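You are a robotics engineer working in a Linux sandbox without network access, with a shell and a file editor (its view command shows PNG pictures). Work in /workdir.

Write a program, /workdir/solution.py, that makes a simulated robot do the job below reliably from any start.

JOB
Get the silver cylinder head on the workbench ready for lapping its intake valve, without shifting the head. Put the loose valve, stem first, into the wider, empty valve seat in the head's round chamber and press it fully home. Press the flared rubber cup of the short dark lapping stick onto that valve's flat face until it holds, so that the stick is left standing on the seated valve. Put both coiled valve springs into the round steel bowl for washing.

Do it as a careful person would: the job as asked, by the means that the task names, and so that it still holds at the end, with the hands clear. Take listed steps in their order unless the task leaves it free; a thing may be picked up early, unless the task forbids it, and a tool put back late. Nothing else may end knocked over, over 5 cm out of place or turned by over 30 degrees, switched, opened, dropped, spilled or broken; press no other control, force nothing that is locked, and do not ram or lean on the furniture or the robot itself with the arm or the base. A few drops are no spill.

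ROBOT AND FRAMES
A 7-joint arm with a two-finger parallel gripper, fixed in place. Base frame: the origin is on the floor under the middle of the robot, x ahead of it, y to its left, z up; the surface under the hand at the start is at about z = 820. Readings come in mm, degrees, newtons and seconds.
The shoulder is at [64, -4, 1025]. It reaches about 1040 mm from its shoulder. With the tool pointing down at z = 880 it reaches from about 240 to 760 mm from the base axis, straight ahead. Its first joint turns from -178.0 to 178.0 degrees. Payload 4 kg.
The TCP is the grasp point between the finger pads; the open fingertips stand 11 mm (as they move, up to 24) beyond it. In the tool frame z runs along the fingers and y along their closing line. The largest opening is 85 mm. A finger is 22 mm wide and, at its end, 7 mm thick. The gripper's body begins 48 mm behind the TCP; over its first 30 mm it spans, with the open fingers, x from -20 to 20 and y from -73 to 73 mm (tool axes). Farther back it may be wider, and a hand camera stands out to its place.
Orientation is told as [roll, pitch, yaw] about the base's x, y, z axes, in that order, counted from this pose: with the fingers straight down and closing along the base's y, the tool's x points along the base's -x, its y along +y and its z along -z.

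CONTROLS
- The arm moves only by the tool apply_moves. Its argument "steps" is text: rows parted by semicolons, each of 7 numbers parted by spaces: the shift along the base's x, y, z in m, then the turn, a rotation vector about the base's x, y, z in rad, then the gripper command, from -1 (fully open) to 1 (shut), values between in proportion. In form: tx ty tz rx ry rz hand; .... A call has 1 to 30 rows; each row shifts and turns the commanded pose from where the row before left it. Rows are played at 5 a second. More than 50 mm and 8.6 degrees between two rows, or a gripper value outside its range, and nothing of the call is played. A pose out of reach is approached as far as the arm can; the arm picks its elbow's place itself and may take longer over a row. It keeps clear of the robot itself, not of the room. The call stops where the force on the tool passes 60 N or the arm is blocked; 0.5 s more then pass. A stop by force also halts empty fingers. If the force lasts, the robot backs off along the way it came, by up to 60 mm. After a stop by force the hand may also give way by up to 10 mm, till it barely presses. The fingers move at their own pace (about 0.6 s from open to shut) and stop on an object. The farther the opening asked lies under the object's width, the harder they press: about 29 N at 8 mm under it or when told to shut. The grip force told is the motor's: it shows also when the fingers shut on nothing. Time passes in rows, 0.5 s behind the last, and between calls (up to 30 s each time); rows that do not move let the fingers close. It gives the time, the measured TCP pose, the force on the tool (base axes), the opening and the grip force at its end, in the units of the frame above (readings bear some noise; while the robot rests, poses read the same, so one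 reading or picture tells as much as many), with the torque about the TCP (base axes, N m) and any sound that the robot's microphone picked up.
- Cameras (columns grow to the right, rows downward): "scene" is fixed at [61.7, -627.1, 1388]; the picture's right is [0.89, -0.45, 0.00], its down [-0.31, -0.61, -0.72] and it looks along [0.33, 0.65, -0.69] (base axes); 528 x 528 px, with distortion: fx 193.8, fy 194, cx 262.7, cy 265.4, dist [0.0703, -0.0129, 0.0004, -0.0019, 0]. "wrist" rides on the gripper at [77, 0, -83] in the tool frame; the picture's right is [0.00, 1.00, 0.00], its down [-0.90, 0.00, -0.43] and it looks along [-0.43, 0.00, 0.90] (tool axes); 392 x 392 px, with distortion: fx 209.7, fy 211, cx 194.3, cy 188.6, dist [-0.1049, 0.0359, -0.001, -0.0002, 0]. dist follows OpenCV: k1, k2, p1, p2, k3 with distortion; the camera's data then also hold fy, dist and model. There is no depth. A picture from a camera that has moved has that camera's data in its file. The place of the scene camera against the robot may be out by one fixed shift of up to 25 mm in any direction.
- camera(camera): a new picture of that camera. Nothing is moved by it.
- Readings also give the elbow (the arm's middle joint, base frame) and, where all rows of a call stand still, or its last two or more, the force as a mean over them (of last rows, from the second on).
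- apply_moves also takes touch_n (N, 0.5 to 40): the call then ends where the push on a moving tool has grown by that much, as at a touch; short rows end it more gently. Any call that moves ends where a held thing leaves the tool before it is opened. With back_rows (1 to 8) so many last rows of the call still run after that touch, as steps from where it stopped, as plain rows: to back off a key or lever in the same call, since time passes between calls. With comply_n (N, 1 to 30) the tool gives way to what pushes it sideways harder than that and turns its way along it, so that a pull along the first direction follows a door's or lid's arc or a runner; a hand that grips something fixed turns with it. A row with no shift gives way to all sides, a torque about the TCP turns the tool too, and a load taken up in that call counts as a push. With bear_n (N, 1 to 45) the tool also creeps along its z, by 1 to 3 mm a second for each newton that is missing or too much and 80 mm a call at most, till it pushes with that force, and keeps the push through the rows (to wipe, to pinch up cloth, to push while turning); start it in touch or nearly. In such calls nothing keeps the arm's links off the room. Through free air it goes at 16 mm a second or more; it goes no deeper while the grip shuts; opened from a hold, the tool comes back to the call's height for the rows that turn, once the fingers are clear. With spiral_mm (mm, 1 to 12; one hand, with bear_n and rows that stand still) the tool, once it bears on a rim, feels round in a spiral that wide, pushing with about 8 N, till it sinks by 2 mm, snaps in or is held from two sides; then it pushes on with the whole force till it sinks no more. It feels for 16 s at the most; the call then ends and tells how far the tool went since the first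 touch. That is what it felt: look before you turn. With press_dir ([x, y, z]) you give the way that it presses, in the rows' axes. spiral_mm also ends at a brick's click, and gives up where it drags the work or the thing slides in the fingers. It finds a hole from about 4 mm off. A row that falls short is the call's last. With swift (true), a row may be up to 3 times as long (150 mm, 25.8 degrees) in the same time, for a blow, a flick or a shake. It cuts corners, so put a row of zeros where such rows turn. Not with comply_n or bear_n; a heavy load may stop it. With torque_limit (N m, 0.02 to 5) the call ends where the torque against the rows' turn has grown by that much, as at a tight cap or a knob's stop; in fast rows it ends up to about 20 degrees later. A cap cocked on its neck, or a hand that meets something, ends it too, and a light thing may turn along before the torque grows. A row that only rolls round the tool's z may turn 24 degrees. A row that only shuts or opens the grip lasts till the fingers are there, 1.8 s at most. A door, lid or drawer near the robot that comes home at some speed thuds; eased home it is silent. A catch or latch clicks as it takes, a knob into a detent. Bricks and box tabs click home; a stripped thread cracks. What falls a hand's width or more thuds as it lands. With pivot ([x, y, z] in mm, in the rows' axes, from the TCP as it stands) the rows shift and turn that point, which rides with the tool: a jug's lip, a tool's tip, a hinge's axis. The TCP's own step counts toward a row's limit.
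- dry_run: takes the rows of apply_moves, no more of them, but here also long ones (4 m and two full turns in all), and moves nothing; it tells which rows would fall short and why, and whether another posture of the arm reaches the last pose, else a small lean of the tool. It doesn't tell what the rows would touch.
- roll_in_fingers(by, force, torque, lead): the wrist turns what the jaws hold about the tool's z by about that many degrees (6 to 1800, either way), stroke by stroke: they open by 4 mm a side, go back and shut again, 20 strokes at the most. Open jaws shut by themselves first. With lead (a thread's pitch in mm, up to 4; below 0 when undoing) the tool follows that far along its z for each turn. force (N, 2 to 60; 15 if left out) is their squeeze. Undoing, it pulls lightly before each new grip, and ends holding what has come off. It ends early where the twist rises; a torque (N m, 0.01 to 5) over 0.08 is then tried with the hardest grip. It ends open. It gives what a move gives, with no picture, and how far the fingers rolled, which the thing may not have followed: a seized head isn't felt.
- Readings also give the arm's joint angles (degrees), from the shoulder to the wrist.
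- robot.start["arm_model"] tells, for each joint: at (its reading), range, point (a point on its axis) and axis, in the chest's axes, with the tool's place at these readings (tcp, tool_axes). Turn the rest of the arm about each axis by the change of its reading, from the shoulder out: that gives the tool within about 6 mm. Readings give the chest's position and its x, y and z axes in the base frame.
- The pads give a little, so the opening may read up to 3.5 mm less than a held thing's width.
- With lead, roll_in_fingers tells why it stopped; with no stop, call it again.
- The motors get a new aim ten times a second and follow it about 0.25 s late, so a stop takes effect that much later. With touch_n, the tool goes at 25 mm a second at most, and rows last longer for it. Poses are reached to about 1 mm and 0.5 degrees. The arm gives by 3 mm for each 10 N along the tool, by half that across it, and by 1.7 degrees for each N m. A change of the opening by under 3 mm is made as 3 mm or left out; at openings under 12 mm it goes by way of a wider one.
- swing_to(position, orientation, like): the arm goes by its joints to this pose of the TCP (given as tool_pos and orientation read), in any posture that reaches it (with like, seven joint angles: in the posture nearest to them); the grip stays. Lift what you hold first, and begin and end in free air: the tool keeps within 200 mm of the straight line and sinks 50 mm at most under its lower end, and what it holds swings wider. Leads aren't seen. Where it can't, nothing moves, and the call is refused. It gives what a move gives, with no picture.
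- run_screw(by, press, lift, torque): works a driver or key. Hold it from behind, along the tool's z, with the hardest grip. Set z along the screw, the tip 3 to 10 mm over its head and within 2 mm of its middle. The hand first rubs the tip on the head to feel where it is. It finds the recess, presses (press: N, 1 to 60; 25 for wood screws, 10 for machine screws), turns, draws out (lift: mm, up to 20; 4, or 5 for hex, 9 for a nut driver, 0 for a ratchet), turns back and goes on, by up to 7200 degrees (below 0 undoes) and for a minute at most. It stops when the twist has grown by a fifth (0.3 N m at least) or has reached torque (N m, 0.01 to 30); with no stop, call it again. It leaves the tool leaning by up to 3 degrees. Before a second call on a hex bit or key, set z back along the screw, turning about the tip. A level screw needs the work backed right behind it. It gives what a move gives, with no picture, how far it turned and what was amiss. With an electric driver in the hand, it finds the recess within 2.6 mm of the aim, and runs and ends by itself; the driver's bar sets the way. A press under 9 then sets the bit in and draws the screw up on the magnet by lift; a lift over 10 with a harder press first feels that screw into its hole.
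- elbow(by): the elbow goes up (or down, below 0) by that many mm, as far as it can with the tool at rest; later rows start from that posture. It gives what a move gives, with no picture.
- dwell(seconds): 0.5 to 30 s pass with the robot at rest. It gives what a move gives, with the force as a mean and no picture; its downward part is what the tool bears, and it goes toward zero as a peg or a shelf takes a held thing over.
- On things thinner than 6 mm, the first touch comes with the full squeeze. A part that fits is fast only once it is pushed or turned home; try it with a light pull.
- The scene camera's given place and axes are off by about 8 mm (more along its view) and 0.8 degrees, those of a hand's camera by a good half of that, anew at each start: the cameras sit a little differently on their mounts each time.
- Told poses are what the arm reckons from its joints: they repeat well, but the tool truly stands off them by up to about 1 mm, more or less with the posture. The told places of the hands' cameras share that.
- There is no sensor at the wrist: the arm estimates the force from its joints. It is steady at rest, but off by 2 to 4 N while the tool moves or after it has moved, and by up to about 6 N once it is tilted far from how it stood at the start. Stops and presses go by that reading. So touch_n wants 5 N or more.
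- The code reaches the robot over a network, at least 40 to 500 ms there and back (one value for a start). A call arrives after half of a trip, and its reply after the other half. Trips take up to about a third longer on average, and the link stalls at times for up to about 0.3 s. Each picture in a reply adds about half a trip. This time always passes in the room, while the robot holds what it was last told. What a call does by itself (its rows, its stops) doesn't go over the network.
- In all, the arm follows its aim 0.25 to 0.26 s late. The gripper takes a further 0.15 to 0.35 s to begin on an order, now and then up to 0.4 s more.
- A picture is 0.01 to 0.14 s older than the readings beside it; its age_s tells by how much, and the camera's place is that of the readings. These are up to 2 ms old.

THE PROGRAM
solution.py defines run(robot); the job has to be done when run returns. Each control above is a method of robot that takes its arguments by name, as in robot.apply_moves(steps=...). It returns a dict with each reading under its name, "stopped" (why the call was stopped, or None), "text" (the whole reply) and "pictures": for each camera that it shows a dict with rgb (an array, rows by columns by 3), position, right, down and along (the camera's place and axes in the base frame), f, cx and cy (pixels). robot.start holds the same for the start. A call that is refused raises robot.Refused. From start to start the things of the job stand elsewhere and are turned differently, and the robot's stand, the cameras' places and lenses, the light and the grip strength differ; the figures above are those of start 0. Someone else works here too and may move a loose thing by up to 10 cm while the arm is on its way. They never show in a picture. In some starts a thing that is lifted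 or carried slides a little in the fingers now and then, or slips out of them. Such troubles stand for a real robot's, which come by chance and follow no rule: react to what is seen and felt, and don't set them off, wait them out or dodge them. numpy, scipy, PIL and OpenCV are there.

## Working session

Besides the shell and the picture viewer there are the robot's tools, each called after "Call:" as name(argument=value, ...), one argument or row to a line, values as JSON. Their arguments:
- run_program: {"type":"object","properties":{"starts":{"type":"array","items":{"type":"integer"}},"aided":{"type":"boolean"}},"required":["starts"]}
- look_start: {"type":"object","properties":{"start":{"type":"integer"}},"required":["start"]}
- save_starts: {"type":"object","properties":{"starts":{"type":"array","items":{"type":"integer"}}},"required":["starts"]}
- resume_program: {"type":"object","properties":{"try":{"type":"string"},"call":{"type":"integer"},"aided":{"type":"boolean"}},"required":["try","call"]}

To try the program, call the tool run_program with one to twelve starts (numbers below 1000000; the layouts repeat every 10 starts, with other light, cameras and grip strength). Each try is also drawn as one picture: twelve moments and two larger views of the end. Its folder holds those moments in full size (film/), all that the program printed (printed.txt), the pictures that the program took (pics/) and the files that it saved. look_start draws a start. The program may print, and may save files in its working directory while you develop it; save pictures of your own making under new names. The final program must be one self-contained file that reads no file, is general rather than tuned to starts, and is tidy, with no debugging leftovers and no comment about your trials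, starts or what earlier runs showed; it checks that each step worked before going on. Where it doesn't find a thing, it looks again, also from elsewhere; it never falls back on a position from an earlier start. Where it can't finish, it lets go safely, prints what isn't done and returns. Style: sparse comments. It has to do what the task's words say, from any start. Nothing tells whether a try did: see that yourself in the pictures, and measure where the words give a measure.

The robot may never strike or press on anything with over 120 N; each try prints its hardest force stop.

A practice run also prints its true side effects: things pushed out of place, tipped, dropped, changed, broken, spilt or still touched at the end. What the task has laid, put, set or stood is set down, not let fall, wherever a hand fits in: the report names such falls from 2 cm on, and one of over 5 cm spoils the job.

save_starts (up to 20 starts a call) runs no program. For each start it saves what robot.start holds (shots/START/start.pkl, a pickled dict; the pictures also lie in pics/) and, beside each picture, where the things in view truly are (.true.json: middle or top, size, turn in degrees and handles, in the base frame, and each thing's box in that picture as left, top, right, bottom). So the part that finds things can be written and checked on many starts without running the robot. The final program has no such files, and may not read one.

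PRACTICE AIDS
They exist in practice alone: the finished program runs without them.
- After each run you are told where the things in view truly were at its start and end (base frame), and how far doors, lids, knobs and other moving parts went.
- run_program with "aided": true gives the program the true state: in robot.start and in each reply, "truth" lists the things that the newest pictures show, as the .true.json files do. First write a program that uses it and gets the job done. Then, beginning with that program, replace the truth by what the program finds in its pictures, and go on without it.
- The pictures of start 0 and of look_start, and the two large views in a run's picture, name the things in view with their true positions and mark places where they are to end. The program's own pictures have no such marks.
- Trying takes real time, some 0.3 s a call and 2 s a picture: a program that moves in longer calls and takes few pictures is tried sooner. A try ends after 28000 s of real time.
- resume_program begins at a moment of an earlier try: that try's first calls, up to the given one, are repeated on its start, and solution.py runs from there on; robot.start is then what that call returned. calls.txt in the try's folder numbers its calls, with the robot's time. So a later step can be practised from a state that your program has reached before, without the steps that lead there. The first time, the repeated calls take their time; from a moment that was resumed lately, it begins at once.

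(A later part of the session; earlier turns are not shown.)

```bash
cd /workdir; cat dev/p4_job.py
```

```text
# ---------------------------------------------------------------- the job

SWEEPS = [(460, -18, (40, 13, -14, -41)), (560, -42, (-45, -20, 5, 30, 55)), (380, -12, (75, 45, 15, -15, -45, -70))]
HEAD_STANDS = [(210, 0, -25), (140, 0, -40), (160, -80, -20), (160, 80, -20), (170, 0, 0), (160, 40, -45), (160, -40, -45)]
PART_STANDS = [(225, 35, -42), (225, -50, -10), (225, -35, -42), (225, 50, -10), (225, 0, -25), (225, 20, -55),
               (225, -20, -55), (225, 90, -10), (225, -90, -10)]
SEAT_STANDS = [(175, 0, -22), (175, 40, -25), (175, -40, -25), (200, 0, -35)]
SIDE_STANDS = [(185, 35, -55), (185, -35, -55), (185, 0, -55), (225, 60, -50), (225, -60, -50)]
TOP_STANDS = [(225, 0, -18), (225, 40, -25), (225, -40, -25), (225, 90, -18), (225, -90, -18), (225, 0, -5)]
FOUND = 0.4


class Job:
    def __init__(self, robot):
        self.robot = robot
        self.bench = Bench(robot.start["pictures"]["scene"]["position"])
        self.arm = Arm(robot, self.bench)
        self.overview, self.last_seen, self.spare_place = [], {}, None

    # finding things

    def sweep(self, radius, lean, bearings):
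        """Pictures from an arc high over the bench."""
        arm, views = self.arm, []
        for angle in bearings:
            p, R = SHOULDER + radius * heading(angle) + (self.bench.z + 290 - SHOULDER[2]) * Z, tool_axes(angle + 180, lean)
            path = self.bench.clearance(arm.points(p, R)) > 60 and arm.plan([[(p, R)]])[0]
            if path:
                arm.follow(path)
                views.append(arm.view())
        return views

    def unwind(self):
        """Rises and takes up the posture that leaves every joint room."""
        arm, top = self.arm, self.bench.z + 290
        rise = np.arange(arm.p[2] + 25, top - 30, 25)
        arm.play(arm.rows([within_reach(np.r_[arm.p[:2], z], arm.R) for z in rise], 30))
        p = SHOULDER + 460 * heading(np.clip(bearing(arm.p - SHOULDER), -40, 40)) + (top - SHOULDER[2]) * Z
        arm.swing(p, tool_axes(easy_yaw(p), -18))

    def find_head(self):
        bench = self.bench
        self.unwind()
        for sweep, rise in itertools.product(SWEEPS, (0, 35, -35)):
            if rise == 0:
                views = self.sweep(*sweep)
                self.overview += views
            fits = [head_in(view, BENCH_Z + HEAD_HEIGHT + rise, range(0, 360, 4)) for view in views]
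            pose, share = max(fits, key=lambda fit: fit[1], default=(None, 0))
            if share > 0.45:
                bench.head = pose
                close = self.arm.look(pose[:3], HEAD_STANDS, 5)
                if self.calibrate(close):
                    self.overview += close[:2]
                    self.find_tray(self.overview)
                    bench.bowl = next(iter(self.rough_bowls(self.overview)), None)
                    return True
                bench.head = None
        return False

    def calibrate(self, views):
        """Fits the head's pose and the camera's mount together, beginning from where each view has the head."""
        bench, camera = self.bench, self.arm.camera
        camera.fix, marks = np.zeros(6), []
        for view in views:
            pose, share = head_in(view, bench.head[2], bench.head[3] + np.array([-3, 0, 3]), bench.head)
            if share > 0.45:
                marks.append((view, flat_outline(HEAD, pose, view)[0]))
        if len(marks) < 3:
            return False

        def outline(x, view):
            camera.fix = x[4:10]
            uv, normal, sign = flat_outline(HEAD, x[:4], view)
            return uv + normal * (sign * x[10])[:, None], normal, sign

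        def misfit(x):
            return np.concatenate([(outline(x, view)[0] - uv).ravel() for view, uv in marks] + [(x / sigma)[4:]])

        sigma = np.array([20, 20, 15, 10, 5, 5, 10, 0.6, 0.6, 0.6, 1])
        x = optimize.least_squares(misfit, np.r_[bench.head, np.zeros(7)], loss="soft_l1", x_scale=sigma).x
        x, share = fit_edges(outline, x, sigma, views, (4, 3, 2))
        x, _ = fit_edges(outline, x, sigma, views + self.overview, (3, 2, 2, 2))
        camera.fix = x[4:10] * (share > 0.7)
        if share > 0.7:
            bench.head, bench.z = x[:4], x[2] - HEAD_HEIGHT
        return share > 0.7

    def refit_head(self, views):
        """The head's pose as it appears from where the hand now is."""
        pose, share = fit_flat(HEAD, self.bench.head, (2, 2, 0.5, 0.5), views)
        return pose if share > 0.4 else self.bench.head

    def find_tray(self, views, near=None):
        found = [(score, view, pose) for view in views
                 for score, pose in find_flat(TRAY, self.bench.z + TRAY_HEIGHT, view, range(0, 180, 4), 2.0, 1, near)]
        score, view, pose = max(found, key=lambda f: f[0], default=(0, None, None))
        if score > 0.52:
            self.bench.tray = fit_flat(TRAY, pose, (10, 10, 0.01, 5), [view])[0]

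    def rough_bowls(self, views, least=0.42, near=None):
        z, poses = self.bench.z + BOWL_HEIGHT, []
        found = [f for view in views for f in find_flat(BOWL_RIM, z, view.steel(), [0], 2.0, 2, near)]
        for score, pose in sorted(found, key=lambda f: -f[0]):
            if score > least and all(apart(pose, other) > 60 for other in poses):
                poses.append(pose)
        return poses

    def bowl_places(self):
        if self.bench.bowl is not None:
            yield self.bench.bowl
        for sweep in SWEEPS:
            yield from self.rough_bowls(self.sweep(*sweep))[:3]

    def bowl_in(self, view, near):
        """The bowl's pose from a picture that looks into it, or None."""
        bench = self.bench
        for _, pose in find_flat(BOWL_FLOOR, bench.z + 4, view, [0], 2.0, 2, near):
            pose, share = fit_flat(BOWL_FLOOR, pose, (5, 5, 0.01, 0.01), [view])
            pose[2] = bench.z + BOWL_HEIGHT
            rim = contrast(view.steel(), *flat_outline(BOWL_RIM, pose, view), 3 * view.scale(pose[:3]))
            if share > 0.4 and (rim is None or rim[0] > 0.15):
                return pose
        return None

    def look_into_bowl(self):
        """Finds the bowl anew and returns the springs in it."""
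        bench = self.bench
        for guess in self.bowl_places():
            for _ in range(2):
                views = self.clear_views(self.arm.look(np.r_[guess[:2], bench.z + 30], TOP_STANDS, 2))
                pose = next((p for p in (self.bowl_in(v, guess) for v in views[::-1]) if p is not None), None)
                if pose is not None and apart(pose, guess) < 30:
                    springs = [p for p in self.candidates("spring", views, pose) if p.score > FOUND and apart(p.middle, pose) < 62]
                    bench.bowl = pose
                    bench.note("spring", springs, pose, 160)
                    return springs
                guess = next(iter(self.rough_bowls(views)), None) if pose is None else pose
                if guess is None:
                    break
                bench.bowl = guess
        raise Stuck("the bowl is not to be found")

    def clear_views(self, views):
        """Copies of the views with the head and the held part left out."""
        views = [copy.copy(view) for view in views]
        for view in views:
            for low, high in HEAD_BOXES:
                view.hide(to_base(self.bench.head, corners(*zip(low, high))))
            if self.arm.held:
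                view.hide(view.p + self.arm.held.points() @ view.R.T)
        return views

    def candidates(self, kind, views, near=None):
        """Possible parts of a kind in the views, the likeliest first."""
        bench, rough = self.bench, []
        for rest, view in itertools.product((r for r in RESTS if r.kind == kind), views):
            for pose in rough_poses(rest, view, bench.z + 1, near):
                part = Part(rest, pose[[0, 1, 3]], bench.floor_at(pose))
                if 200 < apart(pose, SHOULDER) < 950 and part.rate([view]) > 0.12 and part.fit([view]) > 0.25:
                    part.score += part.rate(views)
                    rough.append(part)
        parts = distinct(rough, lambda a, b: a.rest is b.rest and apart(a.at(0), b.at(0)) < 6)[:10]
        for part in parts:
            part.fit(views)
        return distinct(parts, lambda a, b: line_distance(a.middle, b.at(0), b.at(b.body.length)) < 16)

    def inspect(self, kind, place):
        """Looks closely at a place; returns the parts of a kind there that are still to be fetched."""
        bench, place = self.bench, np.r_[place[:2], self.bench.z + 20]
        views = self.clear_views(self.arm.look(place, PART_STANDS, 2))
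        if bench.tray is None or apart(place, bench.tray) < 200:
            self.find_tray(views, place)
        parts = [part for part in self.candidates(kind, views, place) if part.score > FOUND]
        parts = parts[:2 if kind == "spring" else 1]
        bench.note(kind, parts, place, 120 if kind == "spring" else np.inf)
        return [part for part in parts if self.wanted(part)]

    def wanted(self, part):
        return part.kind != "spring" or not self.bench.in_bowl(part.middle)

    def places(self, kind):
        """Places worth a close look: where it last was, then what ever wider searches turn up."""
        if kind in self.last_seen:
            yield self.last_seen.pop(kind)
        for views in itertools.chain([self.overview], (self.sweep(*sweep) for sweep in SWEEPS)):
            parts = [p for p in self.candidates(kind, self.clear_views(views)) if p.score > 0.25 and self.wanted(p)]
            yield from (part.middle for part in parts[:2])

    def find(self, kind):
        for place in self.places(kind):
            parts = self.inspect(kind, place)
            if parts and apart(parts[0].middle, place) > 70:
                parts = self.inspect(kind, parts[0].middle)
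            if parts:
                return parts
        raise Stuck(f"the {kind} is not to be found")

    # taking and leaving things

    def grasps(self, part, anyhow):
        """The ways to grip a part that leave room for the hand, the best first: (poses, width, opening)."""
        bench, width, yaw = self.bench, WIDTHS[part.kind], part.x[2]
        if part.rest.grip is None or min(bench.clearance(part.points() + rise * Z, part) for rise in (30, 50, 70)) < -2:
            return []
        point, leans = part.at(part.rest.grip), (0, -12, 12, -25, 25)
        if part.standing:
            turns = [(easy_yaw(point) + spin, lean, width, abs(lean + 12) / 5)
                     for spin in range(-150, 151, 15) for lean in (0, -12, -20, -27, -35)]
        elif anyhow or part.kind == "spring":
            turns = [(yaw + flip, lean, width, abs(lean) / 5) for flip in (0, 180) for lean in leans]
            if part.kind == "spring":
                turns += [(yaw + flip, lean, part.body.length, 10 + abs(lean) / 5) for flip in (90, -90) for lean in leans]
        else:
            turns = [(yaw + 180, lean, width, abs(lean + 27) / 2) for lean in (-17, -22, -27, -33, -40)]
        rated = []
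        for (yaw, lean, width, cost), slack in itertools.product(turns, (20, 13, 8)):
            R, tilt = tool_axes(yaw, lean), np.radians(abs(lean))
            spare = min(2.5, 0.2 * (point[2] - part.floor))
            cover = min(11.7, (point[2] - part.floor - spare - 11 * np.sin(tilt)) / np.cos(tilt))
            p = point - (fingertip(width) - cover) * R[:, 2]
            hand = self.arm.points(p, R, width + slack)
            room = min(bench.clearance(hand + rise * Z, part) for rise in (0, 15, 35, 55))
            if room > 1.5 and cover > -1.5:
                cost += abs(wrap(yaw - easy_yaw(point))) / 40 - min(room, 12) - slack / 3
                rated.append((cost, ([(p + 50 * Z, R), (p, R)], width, width + slack)))
        return cheapest(rated)

    def grasp(self, part, anyhow=False):
        """Takes a part up; None if there is no way to grip it, False if it was not where it had been seen."""
        arm = self.arm
        options = self.grasps(part, anyhow)
        arm.opening = WIDTHS[part.kind] + 20
        path, poses = arm.plan(option[0] for option in options)
        if path is None:
            return None
        _, width, opening = next(option for option in options if option[0] is poses)
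        arm.follow(path)
        self.last_seen[part.kind] = part.middle
        before, view = copy.copy(part), arm.view()
        if part.fit([view], (5, 3, 2, 2)) < 0.12 or apart(part.middle, before.middle) > 6:
            return False
        spin = turn(Z, 0 if part.standing else part.x[2] - before.x[2])
        p = part.at(part.rest.grip) + spin @ (poses[1][0] - before.at(part.rest.grip))
        R = spin @ poses[1][1]
        arm.grip(opening)
        arm.settle(p + 45 * Z, R, 0.8)
        if not arm.feel(p + 3 * Z, R, 8, 5):
            arm.settle(p, R, 0.6)
        if arm.p[2] < p[2] + 3:
            arm.grip(0)
            if abs(arm.gap - width) < 3:
                self.bench.parts.remove(part)
                arm.held = Held(part, arm.p, arm.R)
                arm.shift(45 * Z, 10)
                return True
            arm.grip(opening)
        arm.shift(50 * Z)
        return False

    def nudge(self, part):
        """Pushes a part that cannot be gripped toward free bench with the shut fingers; one that stands topples."""
        arm, bench, body, rated = self.arm, self.bench, part.body, []
        spots = [0.35 * body.length] if part.standing else [s for s in (1, body.length - 1) if body.radius(s) > 4]
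        for way in heading(np.arange(0, 360, 30)):
            free = [bench.clearance(part.points() + k * way, part) for k in (0, 15, 30, 60, 90)]
            if min(free) < min(free[0], 5) - 3:
                continue
            for s, spin, lean in itertools.product(spots, range(-120, 121, 30), (0, -25, -45)):
                point = part.at(s)
                R = tool_axes(easy_yaw(point) + spin, lean)
                tips = corners((-11, 11), (-7.5, 7.5), (fingertip(0),)) @ R.T
                p = point - tips.mean(0) - way * (body.radius(s) + np.ptp(tips @ way) / 2 + 5)
                p[2] = max(part.floor + 2.5, point[2] - 8) - tips[:, 2].min()
                over, end = p - 60 * R[:, 2], p + 65 * way
                room = min(bench.clearance(arm.points(q, R, 0)) for q in np.r_[np.linspace(p, over, 4), [over + 40 * Z]])
                if room > 2 and all(bench.clearance(arm.points(q, R, 0), part) > 2 for q in np.linspace(end, p, 3, False)):
                    cost = abs(spin) / 20 - lean / 5 - min(room, 8) - min(free[-1], 60) / 2
                    rated.append((cost, [(over, R), (p, R), (end, R)]))
        arm.opening = 0.0
        _, start, end = arm.travel(cheapest(rated))
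        if not arm.feel(*start, 7, 5):
            arm.feel(*end, 6, 5)
        self.last_seen[part.kind] = part.middle + end[0] - start[0]
        arm.shift(-50 * arm.R[:, 2])

    def fetch(self, kind):
        """Finds a part and takes it up; one that rests awkwardly is first moved to a better place."""
        for _ in range(8):
            parts = self.find(kind)
            if self.spare_place is None and parts[0].floor == self.bench.z:
                self.spare_place = parts[0].middle
            results = (self.grasp(part) for part in parts)
            taken = next((result for result in results if result is not None), None)
            if taken:
                return
            if taken is None:
                self.unwind()
                taken = self.grasp(parts[0], anyhow=True)
                if taken:
                    self.put_aside()
                elif taken is None:
                    self.nudge(parts[0])
        raise Stuck(f"the {kind} could not be gripped")

    def resting(self, yaw, middle, floor):
        """The pose in which the held part rests on a floor as it did before."""
        held = self.arm.held
        R = turn(Z, yaw) @ turn(Y, held.grip_pivot - held.x[3]) @ held.grip_tilt
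        top, axis = held.pose()
        p = np.r_[middle[:2], 0] - R @ (top + axis * held.body.length / 2)
        p[2] = floor + held.part.rest.rise - (R @ top)[2]
        return p, R

    def set_down(self, p, R, opening):
        """Lowers the held part till it touches, lets go and rises."""
        arm = self.arm
        if not arm.feel(p + 8 * Z, R, 7, 5):
            arm.feel(p - 3 * Z, R, 5, 1.2)
        arm.grip(opening)
        arm.shift(70 * Z)

    def put_aside(self):
        """Sets the held part down on free bench, pointing away from the robot where it can."""
        arm, held = self.arm, self.arm.held
        centre = held.part.middle if self.spare_place is None else self.spare_place
        rated = []
        for offset, spin in itertools.product(np.r_[[0 * X], 50 * heading(np.arange(0, 360, 60))], range(-150, 151, 30)):
            place = centre + offset
            p, R = self.resting(easy_yaw(place) + spin, place, self.bench.floor_at(place))
            askew = 0 if held.part.standing else wrap(bearing(R @ held.pose()[1]) - bearing(place - SHOULDER))
            room = min(self.bench.clearance(arm.points(p, R)), 50)
            if room > 5:
                cost = (abs(askew) + 0.5 * abs(spin)) / 4 + np.linalg.norm(offset) / 5 - room
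                rated.append((cost, [(p + 40 * Z, R), (p, R)]))
        pose = arm.travel(cheapest(rated))[1]
        self.last_seen[held.part.kind] = pose[0]
        self.set_down(*pose, arm.gap + 15)

    def line_up(self, spot):
        """Turns the held part upright and measures it against the head's bare top.

        Returns the tool pose that puts its lower end on a spot of the head.
        """
        arm, held, head = self.arm, self.arm.held, self.bench.head
        for _ in range(3):
            steep = held.x[3] > 20
            spins = (-120, 120, -150, 150, -170, 170, -100, 100) if steep else (wrap(yaw_of(arm.R) - easy_yaw(arm.p)), 0, 40, -40)
            options = []
            for spin in spins:
                R = held.upright(easy_yaw(head[:3]) + spin)
                ray = R @ (held.end - arm.camera.mount()[0])
                ahead = unit(ray * [1, 1, 0])
                start = to_base(head, BARE_PATCH) + ray * 25 / min(ray[2], -40) - R @ held.end
                end = to_base(head, spot) - R @ held.end - (22 if held.part.kind == "valve" else 0) * Z
                body = hand_points(round(arm.gap))
                if self.bench.clearance(end + body[body[:, 2] < -30] @ R.T) > 6:
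                    options.append([(start - 14 * ahead, R), (start, R), (start + 14 * ahead, R), (end, R)])
            poses, views = arm.travel(options), []
            for pose in poses[:3]:
                arm.follow([pose])
                views.append(arm.view())
            before = held.x.copy()
            if not held.measure(views):
                raise Stuck(f"the {held.part.kind} does not sit in the fingers as it should")
            if np.abs(held.x - before)[3:].max() < 4:
                break
        R = held.upright(yaw_of(arm.R))
        return to_base(self.refit_head(views), spot) - R @ held.end, R

    # the valve

    def seat_is_filled(self):
        """Compares the intake seat with the face of the exhaust valve beside it."""
        bench = self.bench
        views = self.arm.look(bench.head[:3], SEAT_STANDS, 1)
        if not views:
            raise Stuck("the head cannot be looked at")
        bench.head = self.refit_head(views)
        disc = np.vstack([r * heading(np.arange(0, 360, 20)) for r in (2, 4, 6, 8)])
        intake, exhaust = (views[0].read(views[0].gray, views[0].project(to_base(bench.head, c + disc))) for c in (SEAT, EXHAUST))
        return np.percentile(intake, 25) > 0.7 * np.median(exhaust)

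    def find_guide(self, p, R):
        """Pecks at the likeliest spots around p till the stem goes into the valve guide."""
        arm = self.arm
        spots = np.array(list(itertools.product(np.arange(-3, 3.1, 0.2), repeat=2))) @ [X, Y]
        spread = (spots @ R[:, 1] / 0.6) ** 2 + (spots @ np.cross(R[:, 1], Z) / 1.0) ** 2
        belief = (1 + spread / 4) ** -3
        catches = np.linalg.norm(spots[:, None] - spots, axis=2) < 0.7
        arm.settle(np.r_[p[:2], arm.p[2]], R, 1.0)
        arm.settle(p + 36 * Z, R)
        if not arm.sink(32):
            return False
        for _ in range(9):
            arm.settle(p + spots[np.argmax(catches @ belief)] + 3.5 * Z, R, 0.3)
            tried = (arm.p - p) * [1, 1, 0]
            if arm.sink(10):
                return True
            belief *= 1 - 0.85 * (np.linalg.norm(spots - tried, axis=1) < 0.7)
            arm.shift(2 * Z)
        return False

    def insert_valve(self):
        arm = self.arm
        for _ in range(4):
            p, R = self.line_up(GUIDE)
            if self.find_guide(p, R):
                fingers = arm.p + finger_parts(arm.gap)[0] @ arm.R.T
                arm.sink(fingers[:, 2].min() - self.bench.head[2] - 1.5)
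                arm.grip(34)
                arm.shift(-40 * arm.R[:, 2])
                return
            arm.follow([(np.r_[arm.p[:2], p[2] + 55], arm.R)], 10)
        raise Stuck("the stem does not find the valve guide")

    def press_valve(self):
        """Presses on the valve's face with the shut fingers; tells whether it lies at the seat's height."""
        arm, head = self.arm, self.bench.head
        p = to_base(head, SEAT + 2 * Y) + fingertip(0) * Z
        yaws = sorted((head[3], head[3] + 180), key=lambda yaw: abs(wrap(yaw - easy_yaw(p))))
        arm.opening = 0.0
        R = arm.travel([(p + 50 * Z, tool_axes(yaw)), (p, tool_axes(yaw))] for yaw in yaws)[0][1]
        arm.settle(p + 40 * Z, R)
        if not arm.feel(p + 6 * Z, R, 7, 4):
            arm.feel(p - 4 * Z, R, 7, 1.2)
        arm.press(22)
        height = arm.p[2] - p[2]
        arm.shift(60 * Z)
        return abs(height) < 2.5

    def seat_valve(self):
        if not self.seat_is_filled():
            self.fetch("valve")
            self.insert_valve()
        return self.seat_is_filled() and self.press_valve()

    # the stick

    def stick_stands(self):
        seat = to_base(self.bench.head, SEAT)
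        stick = Part(next(r for r in RESTS if r.kind == "stick" and r.pitch == -90), [*seat[:2], 0], seat[2])
        self.bench.note("stick", [stick], seat, 30)
        views = self.arm.look(stick.middle, SIDE_STANDS, 2)
        if stick.fit(views) > 0.3 and apart(stick.middle, seat) < 5:
            return True
        self.bench.parts.remove(stick)
        return False

    def stand_stick(self):
        arm = self.arm
        self.fetch("stick")
        p, R = self.line_up(SEAT)
        arm.settle(np.r_[p[:2], arm.p[2]], R, 1.0)
        for force in (12, 18, 25):
            arm.settle(p + 14 * Z, R)
            arm.feel(p - 6 * Z, R, 8, 2)
            sounds = arm.text
            arm.press(force)
            if "snap" in sounds + arm.text:
                break
        else:
            raise Stuck("the cup does not take hold")
        arm.grip(40)
        arm.shift(60 * Z)
        self.last_seen["stick"] = p
        return self.stick_stands()

    # the springs

    def lower_into_bowl(self):
        arm, bench, opening = self.arm, self.bench, self.arm.gap + 11
        for _ in range(4):
            rated, before = [], bench.bowl
            for angle, spin in itertools.product(range(0, 360, 30), range(-90, 91, 30)):
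                place = before[:3] + 21 * heading(angle)
                p, R = self.resting(easy_yaw(place) + spin, place, bench.z + 4)
                room = min(bench.clearance(arm.points(p, R, opening)), bench.clearance(arm.points(p, R)))
                rated.append((abs(spin) / 30 - min(room, 16), [(p + 78 * Z, R), (p, R)]))
            p, R = arm.travel(cheapest(rated))[1]
            seen = self.rough_bowls(self.clear_views([arm.view()]), 0.15, before)[:1]
            if not any(apart(pose, before) < 8 for pose in seen):
                self.look_into_bowl()
                if apart(bench.bowl, before) > 8:
                    continue
                arm.travel([[(p + 78 * Z, R)]])
            self.set_down(p, R, opening)
            return
        raise Stuck("the bowl is not where it was seen")

    def wash_springs(self):
        for _ in range(2):
            if len(self.look_into_bowl()) >= 2:
                return True
            self.fetch("spring")
            self.lower_into_bowl()
        return len(self.look_into_bowl()) >= 2

    # the whole

    def attempt(self, step, tries):
        """Repeats a step till it has worked, with empty fingers after each try."""
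        for _ in range(tries):
            for action in (step, self.recover):
                try:
                    if action():
                        return True
                except (Stuck, Dropped, self.robot.Refused) as trouble:
                    print(f"{action.__name__}: {trouble}")
                    if isinstance(trouble, Dropped):
                        self.last_seen[trouble.kind] = self.arm.p
        return False

    def recover(self):
        if self.arm.held:
            self.put_aside()


def cheapest(rated):
    return [option for _, option in sorted(rated, key=lambda pair: pair[0])]


def distinct(parts, same):
    """The parts by falling score, without those that repeat a better one."""
    kept = []
    for part in sorted(parts, key=lambda p: -p.score):
        if not any(same(part, other) for other in kept):
            kept.append(part)
    return kept


def run(robot):
    job = Job(robot)
    head = job.attempt(job.find_head, 2)
    valve = head and job.attempt(job.seat_valve, 4)
    stick = valve and job.attempt(job.stand_stick, 4)
    springs = head and job.attempt(job.wash_springs, 5)
    undone = [what for what, done in (("seating the valve", valve), ("standing the stick on the valve", stick),
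                                      ("putting both springs into the bowl", springs)) if not done]
    print("Not done: " + ", ".join(undone) if undone else "All done.")
```

```bash
cd /workdir; for f in build.sh trace.py collect.py force.py edit.py show.py off3.py groups.py helds.py; do echo "=== $f"; cat dev/$f; done; echo; cat tmp/v6.py; ls runs
```

```text
=== build.sh
#!/bin/sh
cd /workdir; cat dev/p1_geometry.py dev/p2_vision.py dev/p3_motion.py dev/p4_job.py "$@" > solution.py; python3 -c "import ast;ast.parse(open('solution.py').read())"; python3 -m pyflakes solution.py 2>/dev/null | head; wc -l solution.py
=== trace.py


# ======== development trace (not part of the final program)
import json as _json, time as _time, pickle as _pickle
np.set_printoptions(precision=2, suppress=True, linewidth=220)
_S = dict(depth=0, truth={}, pics=[], t=0, stack=[], job=None, cpu=_time.process_time())
_NAMES = {'valve': 'intake valve', 'stick': 'lapping stick', 'spring': 'valve spring'}
def _f(v):
    if isinstance(v, Part):
        s = '%s/%s %s %.2f' % (v.kind, 'S' if v.standing else 'L%d' % v.rest.pitch, np.r_[v.middle, wrap(v.x[2])].round(1), v.score)
        ts = _S['truth'].get(_NAMES[v.kind])
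        if ts: s += ' err%s' % min((v.middle - t['centre'] for t in ts), key=np.linalg.norm).round(1)
        return '<' + s + '>'
    if isinstance(v, View): return 'V%d' % getattr(v, 'n', -1)
    if isinstance(v, np.ndarray) and v.shape == (3, 3):
        return 'R(%.0f,%.1f)' % (wrap(yaw_of(v)), -np.degrees(np.arctan2(v[2, 0], -v[2, 2])))
    if isinstance(v, (list, tuple)): return '[' + ', '.join(_f(a) for a in v[:3 if v and isinstance(v[0], Part) else 6]) + ']'
    if isinstance(v, (float, np.floating)): return '%.2f' % v
    return str(v)
import builtins as _b
def _say(*a):
    with open('trace.txt', 'a') as f: f.write('%6.1f ' % _S['t'] + ' ' * _S['depth'] + ' '.join(_f(x) for x in a) + '\n')
def print(*a): _b.print(*a); _say('PRINT', *a)
def _wrapm(cls, name, pre=True, post=None):
    f = getattr(cls, name)
    @functools.wraps(f)
    def g(self, *a, **k):
        if pre: _say(name, *a)
        _S['depth'] += 1; _S['stack'].append(name)
        try: r = f(self, *a, **k)
        finally: _S['depth'] -= 1; _S['stack'].pop()
        if r is not None or post: _say(' =', name, *([] if pre else a), '->', r, *(post(self, *a) if post else ()))
        return r
    setattr(cls, name, g)
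_take = Arm.take
def _take2(self, r):
    _S['t'] = r['t']; _S['reply'] = r
    if _S['job'] and ('heard' in r['text'] or 'reach' in r['text'] or (r['stopped'] and 'as much as was asked' not in r['stopped'])):
        _say('!!', r['tool_pos'], r['ft_force'], r['finger_gap'], [l[:110] for l in r['text'].split('\n') if not l.startswith(('t:', 'tool_pos', 'orient', 'ft_', 'finger', 'gripper_f', 'joint', 'elbow', 'chest', 'truth'))])
    _take(self, r)
Arm.take = _take2
def _view(self):
    r = self.robot.camera(camera='wrist'); pic = r['pictures']['wrist']; cur = {}
    for t in r.get('truth') or []: cur.setdefault(t['name'], []).append(t)
    _S['truth'].update(cur)
    v = View(pic, self.p, self.R, self.gap, self.camera); v.n = len(_S['pics']) + 1
    _S['pics'].append(dict(n=v.n, tag='/'.join(_S['stack']), p=self.p.tolist(), R=self.R.tolist(), gap=self.gap, t=_S['t'], q=_S['reply']['joint angles'], truth=r.get('truth'), fix=self.camera.fix.tolist(),
        held=None if not self.held else [self.held.part.kind] + self.held.x.tolist(), head=None if self.bench.head is None else self.bench.head.tolist(),
        place=self.camera.place.tolist(), axes=self.camera.axes.tolist(), res=(np.array(pic['position']) - self.p - self.R @ self.camera.place).tolist()))
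    _json.dump(_S['pics'], open('log.json', 'w'))
    if v.n > _S.get('limit', 130): raise _Enough
    return v
Arm.view = _view
def _held_err(self, *a):
    job = _S['job']; ts = _S['truth'].get(_NAMES[self.part.kind]); top, axis = self.pose(); v = a[0][-1]
    mid = v.p + v.R @ (top + axis * self.body.length / 2)
    return [self.x] + ([] if not ts else ['err', mid - ts[0]['centre'], 'tilt', ts[0]['tilt'], np.degrees(np.arccos(-(v.R @ axis)[2]))])
for _n in ('find_head', 'seat_valve', 'stand_stick', 'wash_springs', 'fetch', 'nudge', 'inspect', 'grasp', 'put_aside', 'line_up', 'find_guide', 'press_valve', 'lower_into_bowl', 'unwind', 'look_into_bowl'):
    _wrapm(Job, _n)
for _n in ('candidates', 'rough_bowls', 'bowl_in', 'seat_is_filled', 'stick_stands', 'refit_head', 'sweep'):
    _wrapm(Job, _n, False)
_wrapm(Job, 'calibrate', False, lambda s, *a: [s.bench.head, s.arm.camera.fix])
_wrapm(Job, 'find_tray', False, lambda s, *a: [s.bench.tray])
_wrapm(Job, 'set_down', True)
_wrapm(Held, 'measure', False, _held_err)
_wrapm(Part, 'fit', False) if False else None
_wrapm(Arm, 'sink', False, lambda s, *a: [s.p, _S['reply']['ft_force']])
_wrapm(Arm, 'feel', False, lambda s, *a: [s.p, _S['reply']['ft_force']])
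_wrapm(Arm, 'press', False, lambda s, *a: [s.p, _S['reply']['ft_force']])
_wrapm(Arm, 'grip', False, lambda s, *a: [s.gap, s.p, s.R])
_fit = Part.fit
def _fit2(self, views, *a):
    r = _fit(self, views, *a)
    if _S['stack'][-1] in ('grasp', 'stick_stands'): _say('fit', views, self)
    return r
Part.fit = _fit2
_init = Job.__init__
def _init2(self, robot):
    _init(self, robot); _S['job'] = self
Job.__init__ = _init2
_run = run
class _Enough(Exception): pass
def run(robot):
    try: _run(robot)
    except _Enough: print('GAVE UP (picture limit)')
    print('cpu', round(_time.process_time() - _S['cpu']), 'pics', len(_S['pics']))
=== collect.py


# ======== development: parts are let fall on purpose and found with the truth, to gather pictures and practise grips
_S['limit'] = 170
LOW_STANDS = [(114, 35, -48), (157, -50, -8), (114, -35, -48), (157, 50, -8), (146, 0, -25), (122, 0, -55), (126, 20, -65)]
def _true_parts(self, kind, views, ts):
    out = []
    for t in ts:
        c = np.array(t['centre']); best = None
        if c[2] > 870: continue
        standing = t['tilt'] < 20 or t['tilt'] > 160
        rest = next(r for r in RESTS if r.kind == kind and (r.pitch == -90) == standing)
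        for yaw in ([0] if standing else range(0, 360, 10)):
            part = Part(rest, [*c[:2], yaw], self.bench.floor_at(c)); part.fit(views)
            if apart(part.middle, c) < 5 and (best is None or part.score > best.score): best = part
        if best: out.append(best)
    return out
def _find(self, kind):
    place = self.last_seen.pop(kind, None)
    if place is not None:
        views = self.clear_views(self.arm.look(np.r_[place[:2], self.bench.z + 20], PART_STANDS, 2)); _say('GROUP', kind, views, np.r_[place[:2], 840])
    if _S.pop('fresh', False):
        old = self.overview; again = []
        for v in old:
            self.arm.travel([[(v.p, v.R)]]); self.arm.settle(v.p, v.R); again.append(self.arm.view())
        _say('AGAIN', kind, again)
    ts = [t for t in _S['truth'][_NAMES[kind]] if kind != 'spring' or not self.bench.in_bowl(t['centre'])]
    t = max(ts, key=lambda t: t['tilt']); place = np.r_[t['centre'][:2], self.bench.z + 20]
    views = self.clear_views(self.arm.look(place, PART_STANDS, 2)); _say('GROUP', kind, views, place)
    parts = _true_parts(self, kind, views, _S['truth'][_NAMES[kind]])
    _say('TRUE', parts)
    self.bench.note(kind, parts, place, np.inf)
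    parts = sorted(filter(self.wanted, parts), key=lambda p: apart(p.middle, place))
    if not parts: raise Stuck('lost')
    return parts
Job.find = _find
def _drop(job, kind, rng):
    arm = job.arm
    job.fetch(kind)
    goal = job.bench.bowl if kind == 'spring' else job.bench.head
    by = unit((goal[:3] - arm.p) * [1, 1, 0]) * rng.uniform(0, 200 if kind == 'spring' else 70) * (rng.random() < 0.7)
    arm.shift(rng.uniform(5, 50) * Z + 25 * Z * (kind == 'spring'))
    if job.bench.clearance(arm.points(arm.p + by, arm.R)) > 10: arm.follow([(arm.p + by, turn(arm.R[:, 1], rng.uniform(-10, 10)) @ arm.R)])
    arm.grip(60); _say('LET FALL', kind, arm.p)
    job.last_seen[kind] = arm.p; _S['fresh'] = True
def _run(robot):
    job = Job(robot); rng = np.random.default_rng(int(robot.start['pictures']['wrist']['rgb'].astype(np.int64).sum()))
    job.attempt(job.find_head, 2)
    for kind, step, n in (('valve', job.seat_valve, 3), ('stick', job.stand_stick, 2), ('spring', job.wash_springs, 2)):
        for _ in range(n):
            try: _drop(job, kind, rng)
            except (Stuck, Dropped) as e:
                print('drop:', e)
                if isinstance(e, Dropped): job.last_seen[kind] = job.arm.p
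        print(kind, job.attempt(step, 2))
=== force.py


# ======== development: drops made on purpose, to practise the recovery
_DROPS = dict(valve=1, stick=1, spring=1)
_S['limit'] = 150
_play = Arm.play
def _play2(self, rows, **options):
    if 'rng' not in _S: _S['rng'] = np.random.default_rng(int(self.robot.start['pictures']['wrist']['rgb'].astype(np.int64).sum()) + 1); _S['todo'] = dict(_DROPS)
    kind = self.held and self.held.part.kind
    if kind and _S['todo'].get(kind) and not options and np.linalg.norm(np.array(rows)[:, :3], axis=1).sum() > 0.1:
        _S['todo'][kind] -= 1
        n = int(_S['rng'].uniform(0.05, 1) * len(rows))
        hand = [1.0] * n + [0.0] * 3 + [1.0] * 5
        rows = (list(rows[:n]) + [STILL] * 8)
        for i in range(0, len(rows), 30):
            r = self.robot.apply_moves(steps=';'.join(' '.join('%.6f' % v for v in (*a, h)) for a, h in list(zip(rows, hand))[i:i + 30]))
        _say('FORCED DROP', kind, r['tool_pos'])
        self.take(self.robot.dwell(seconds=1))
        return
    _play(self, rows, **options)
Arm.play = _play2
=== edit.py
class F:
    def __init__(s,p): s.p='/workdir/dev/'+p; s.s=open(s.p).read()
    def rep(s,a,b):
        assert s.s.count(a)==1,(s.s.count(a),a)
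        s.s=s.s.replace(a,b); open(s.p,'w').write(s.s); return s
    def between(s,a,b,new):
        assert s.s.count(a)==1,(s.s.count(a),a)
        i=s.s.index(a); j=s.s.index(b,i+len(a)); s.s=s.s[:i]+new+s.s[j:]; open(s.p,'w').write(s.s); return s
G,V,M,J,T=[F(p) for p in('p1_geometry.py','p2_vision.py','p3_motion.py','p4_job.py','trace.py')]
=== show.py
import json,sys,glob,cv2,numpy as np
# show.py cols size run:n,n,n-m run:tagword ...
cols,size=int(sys.argv[1]),int(sys.argv[2]); ims=[]
for a in sys.argv[3:]:
    run,sel=a.split(':')
    for d in sorted(glob.glob('/workdir/runs/'+run)):
        L=json.load(open(d+'/log.json')); fs=sorted(glob.glob(d+'/pics/*wrist.png')); fs=fs[len(fs)-len(L):]; ns=[]
        for s in sel.split(','):
            if s[0].isdigit(): r=s.split('-'); ns+=range(int(r[0]),int(r[-1])+1)
            else: ns+=[e['n'] for e in L if e['tag'].endswith(s)]
        for n in ns:
            if n>len(L): continue
            i=cv2.resize(cv2.imread(fs[n-1]),(size,size),interpolation=cv2.INTER_CUBIC); cv2.putText(i,'%s V%d %s'%(d.split('start')[-1],n,L[n-1]['tag'].split('/')[-1]),(3,14),0,0.45,(0,255,255),1); ims.append(i)
while len(ims)%cols: ims.append(np.zeros_like(ims[0]))
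cv2.imwrite('/workdir/tmp/a.png',np.vstack([np.hstack(ims[i:i+cols]) for i in range(0,len(ims),cols)]))
=== off3.py
exec(open('/workdir/dev/off2.py').read())
exec(open('/workdir/dev/p3_motion.py').read()+open('/workdir/dev/p4_job.py').read())
import glob
def views_of(run):
    """Views of a traced run, by their numbers."""
    run=run if '/' in run else '/workdir/runs/'+run
    L=json.load(open(run+'/log.json')); fs=sorted(glob.glob(run+'/pics/*wrist.png'))
    fs=fs[len(fs)-len(L):] if len(fs)>len(L) else fs
    cam=mkcam(L[-1]['fix']); cam.place=np.array(L[-1]['place']); cam.axes=np.array(L[-1]['axes']); out={}; known={}
    for e,f in zip(L,fs):
        w=pic(f); v=View(w,np.array(e['p']),np.array(e['R']),e['gap'],cam); v.raw=w['rgb']; v.tag=e['tag']; v.e=e; v.n=e['n']; v.f_=f; cur={}
        for t in e['truth'] or []: cur.setdefault(t['name'],[]).append(t)
        known={**known,**cur}; e['T']=known; e['cur']=cur; out[e['n']]=v
    return out
=== groups.py
exec(open('/workdir/dev/off3.py').read())
import re,os,pickle
cal2=json.load(open('/workdir/tmp/cal2.json'))
NAMES={'valve':'intake valve','stick':'lapping stick','spring':'valve spring'}
def load_run(run):
    """job, views, groups [(ids, near, tag)]"""
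    Vs=views_of(run); job=Job.__new__(Job); b=job.bench=Bench([0,0,3000]); L=list(Vs.values())
    if run in cal2: L[0].camera.fix=np.array(cal2[run]['fix']); b.head=np.array(cal2[run]['head'])
    else: b.head=np.array(L[10].e['head'])
    b.z=b.head[2]-90; job.arm=types.SimpleNamespace(held=None,camera=L[0].camera)
    T={}
    for v in L[:12]: T={**v.e['T'],**T}
    b.bowl=np.r_[T['steel wash bowl'][0]['centre'][:2],b.z+59,0]
    t=T['steel valve tray'][0]; b.tray=np.r_[t['centre'][:2],b.z+44,t['yaw']]
    groups={}
    for l in open('/workdir/runs/'+run+'/trace.txt'):
        m=re.search(r'candidates (\w+) \[([V\d, ]+)\] (\[[^\]]*\] )?->',l)
        if m:
            ids=tuple(int(a[1:]) for a in m[2].split(', '))
            if max(ids)>len(Vs) or any(Vs[i].e['held'] for i in ids): continue
            groups[ids]=None if not m[3] else np.array(m[3].strip('[] ').split(),float)[:3]
    return job,Vs,groups
def truths(views,kind):
    ts=[]
    for v in views[::-1]:
        for t in v.e['cur'].get(NAMES[kind],[]):
            if all(np.linalg.norm(np.subtract(t['centre'],o['centre']))>8 for o in ts): ts.append(t)
    return ts
TRACED=sorted(os.path.basename(r) for r in glob.glob('/workdir/runs/0*') if os.path.exists(r+'/trace.txt') and os.path.basename(r)>'019')
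=== helds.py
exec(open('/workdir/dev/groups.py').read())
def held_sets():
    out=[]
    for run in TRACED:
        Vs=views_of(run)
        if run in cal2: Vs[1].camera.fix=np.array(cal2[run]['fix'])
        L=[v for v in Vs.values() if v.tag.endswith('line_up')]
        for i in range(0,len(L)-2,3):
            vs=L[i:i+3]; e=vs[0].e; kind=e['held'][0]
            h=Held.__new__(Held); h.body=HELD_BODIES[kind]; h.x=np.array(e['held'][1:]); h.part=types.SimpleNamespace(kind=kind)
            cs=[v.R.T@(v.e['cur'][NAMES[kind]][0]['centre']-v.p) for v in vs if NAMES[kind] in v.e['cur']]
            first=not Vs[vs[0].n-1].tag.endswith('line_up')
            if cs: out.append(dict(run=run,n=vs[0].n,kind=kind,views=vs,held=h,x0=h.x.copy(),mid=np.mean(cs,0),first=first,tilt=np.mean([v.e['T'][NAMES[kind]][0]['tilt'] for v in vs]),head=np.array(e['head'])))
    return out
def mid_err(d,x):
    top,axis=d['held'].pose(x); return d['views'][0].R@(top+axis*d['held'].body.length/2-d['mid'])@turn(Z,yaw_of(d['views'][0].R))

exec(open('/workdir/dev/helds.py').read())
D=held_sets(); ims=[]
for d in D:
    h=d['held']; ok=h.measure(d['views'])
    print(d['run'],d['n'],d['kind'],'first' if d['first'] else '     ','prior',d['x0'].round(1),mid_err(d,d['x0']).round(1),'tilt %.0f'%d['tilt'],'| fit',h.x.round(1),mid_err(d,h.x).round(1),ok)
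    if (d['run'][-2:],d['n']) in (('71',43),('71',64),('74',52),('79',47),('74',86),('79',104),('70',92),('55',35)):
        v=copy.copy(d['views'][0]); v.raw=np.clip(255*(np.max([u.raw for u in d['views']],0)/255.)**0.6,0,255).astype(np.uint8)
        o=lambda x:(lambda r:r[0][~np.isnan(r[2])])(h.outline(x,v))
        ims.append(draw(v,[(o(d['x0']),(0,255,0)),(o(h.x),(0,0,255))],k=7,box=((194,172),66),label=d['run'][-2:]+' %d'%d['n'])[:,330:594])
sheet(ims,8)
002_start1
003_start8
004_start8
005_start8
006_start8
007_start8
008_start17
009_start8
010_start8
011_start8
012_start8
013_start8
014_start8
015_start8
016_start0
016_start3
017_start21
017_start22
017_start24
017_start25
017_start26
017_start27
017_start29
017_start33
018_start8
019_start8
020_start40
020_start41
020_start43
021_start42
021_start44
021_start45
021_start49
022_start50
022_start51
022_start52
022_start53
022_start54
022_start55
022_start56
022_start57
022_start58
022_start59
022_start60
022_start63
023_start70
023_start71
023_start73
023_start74
023_start75
023_start79
```

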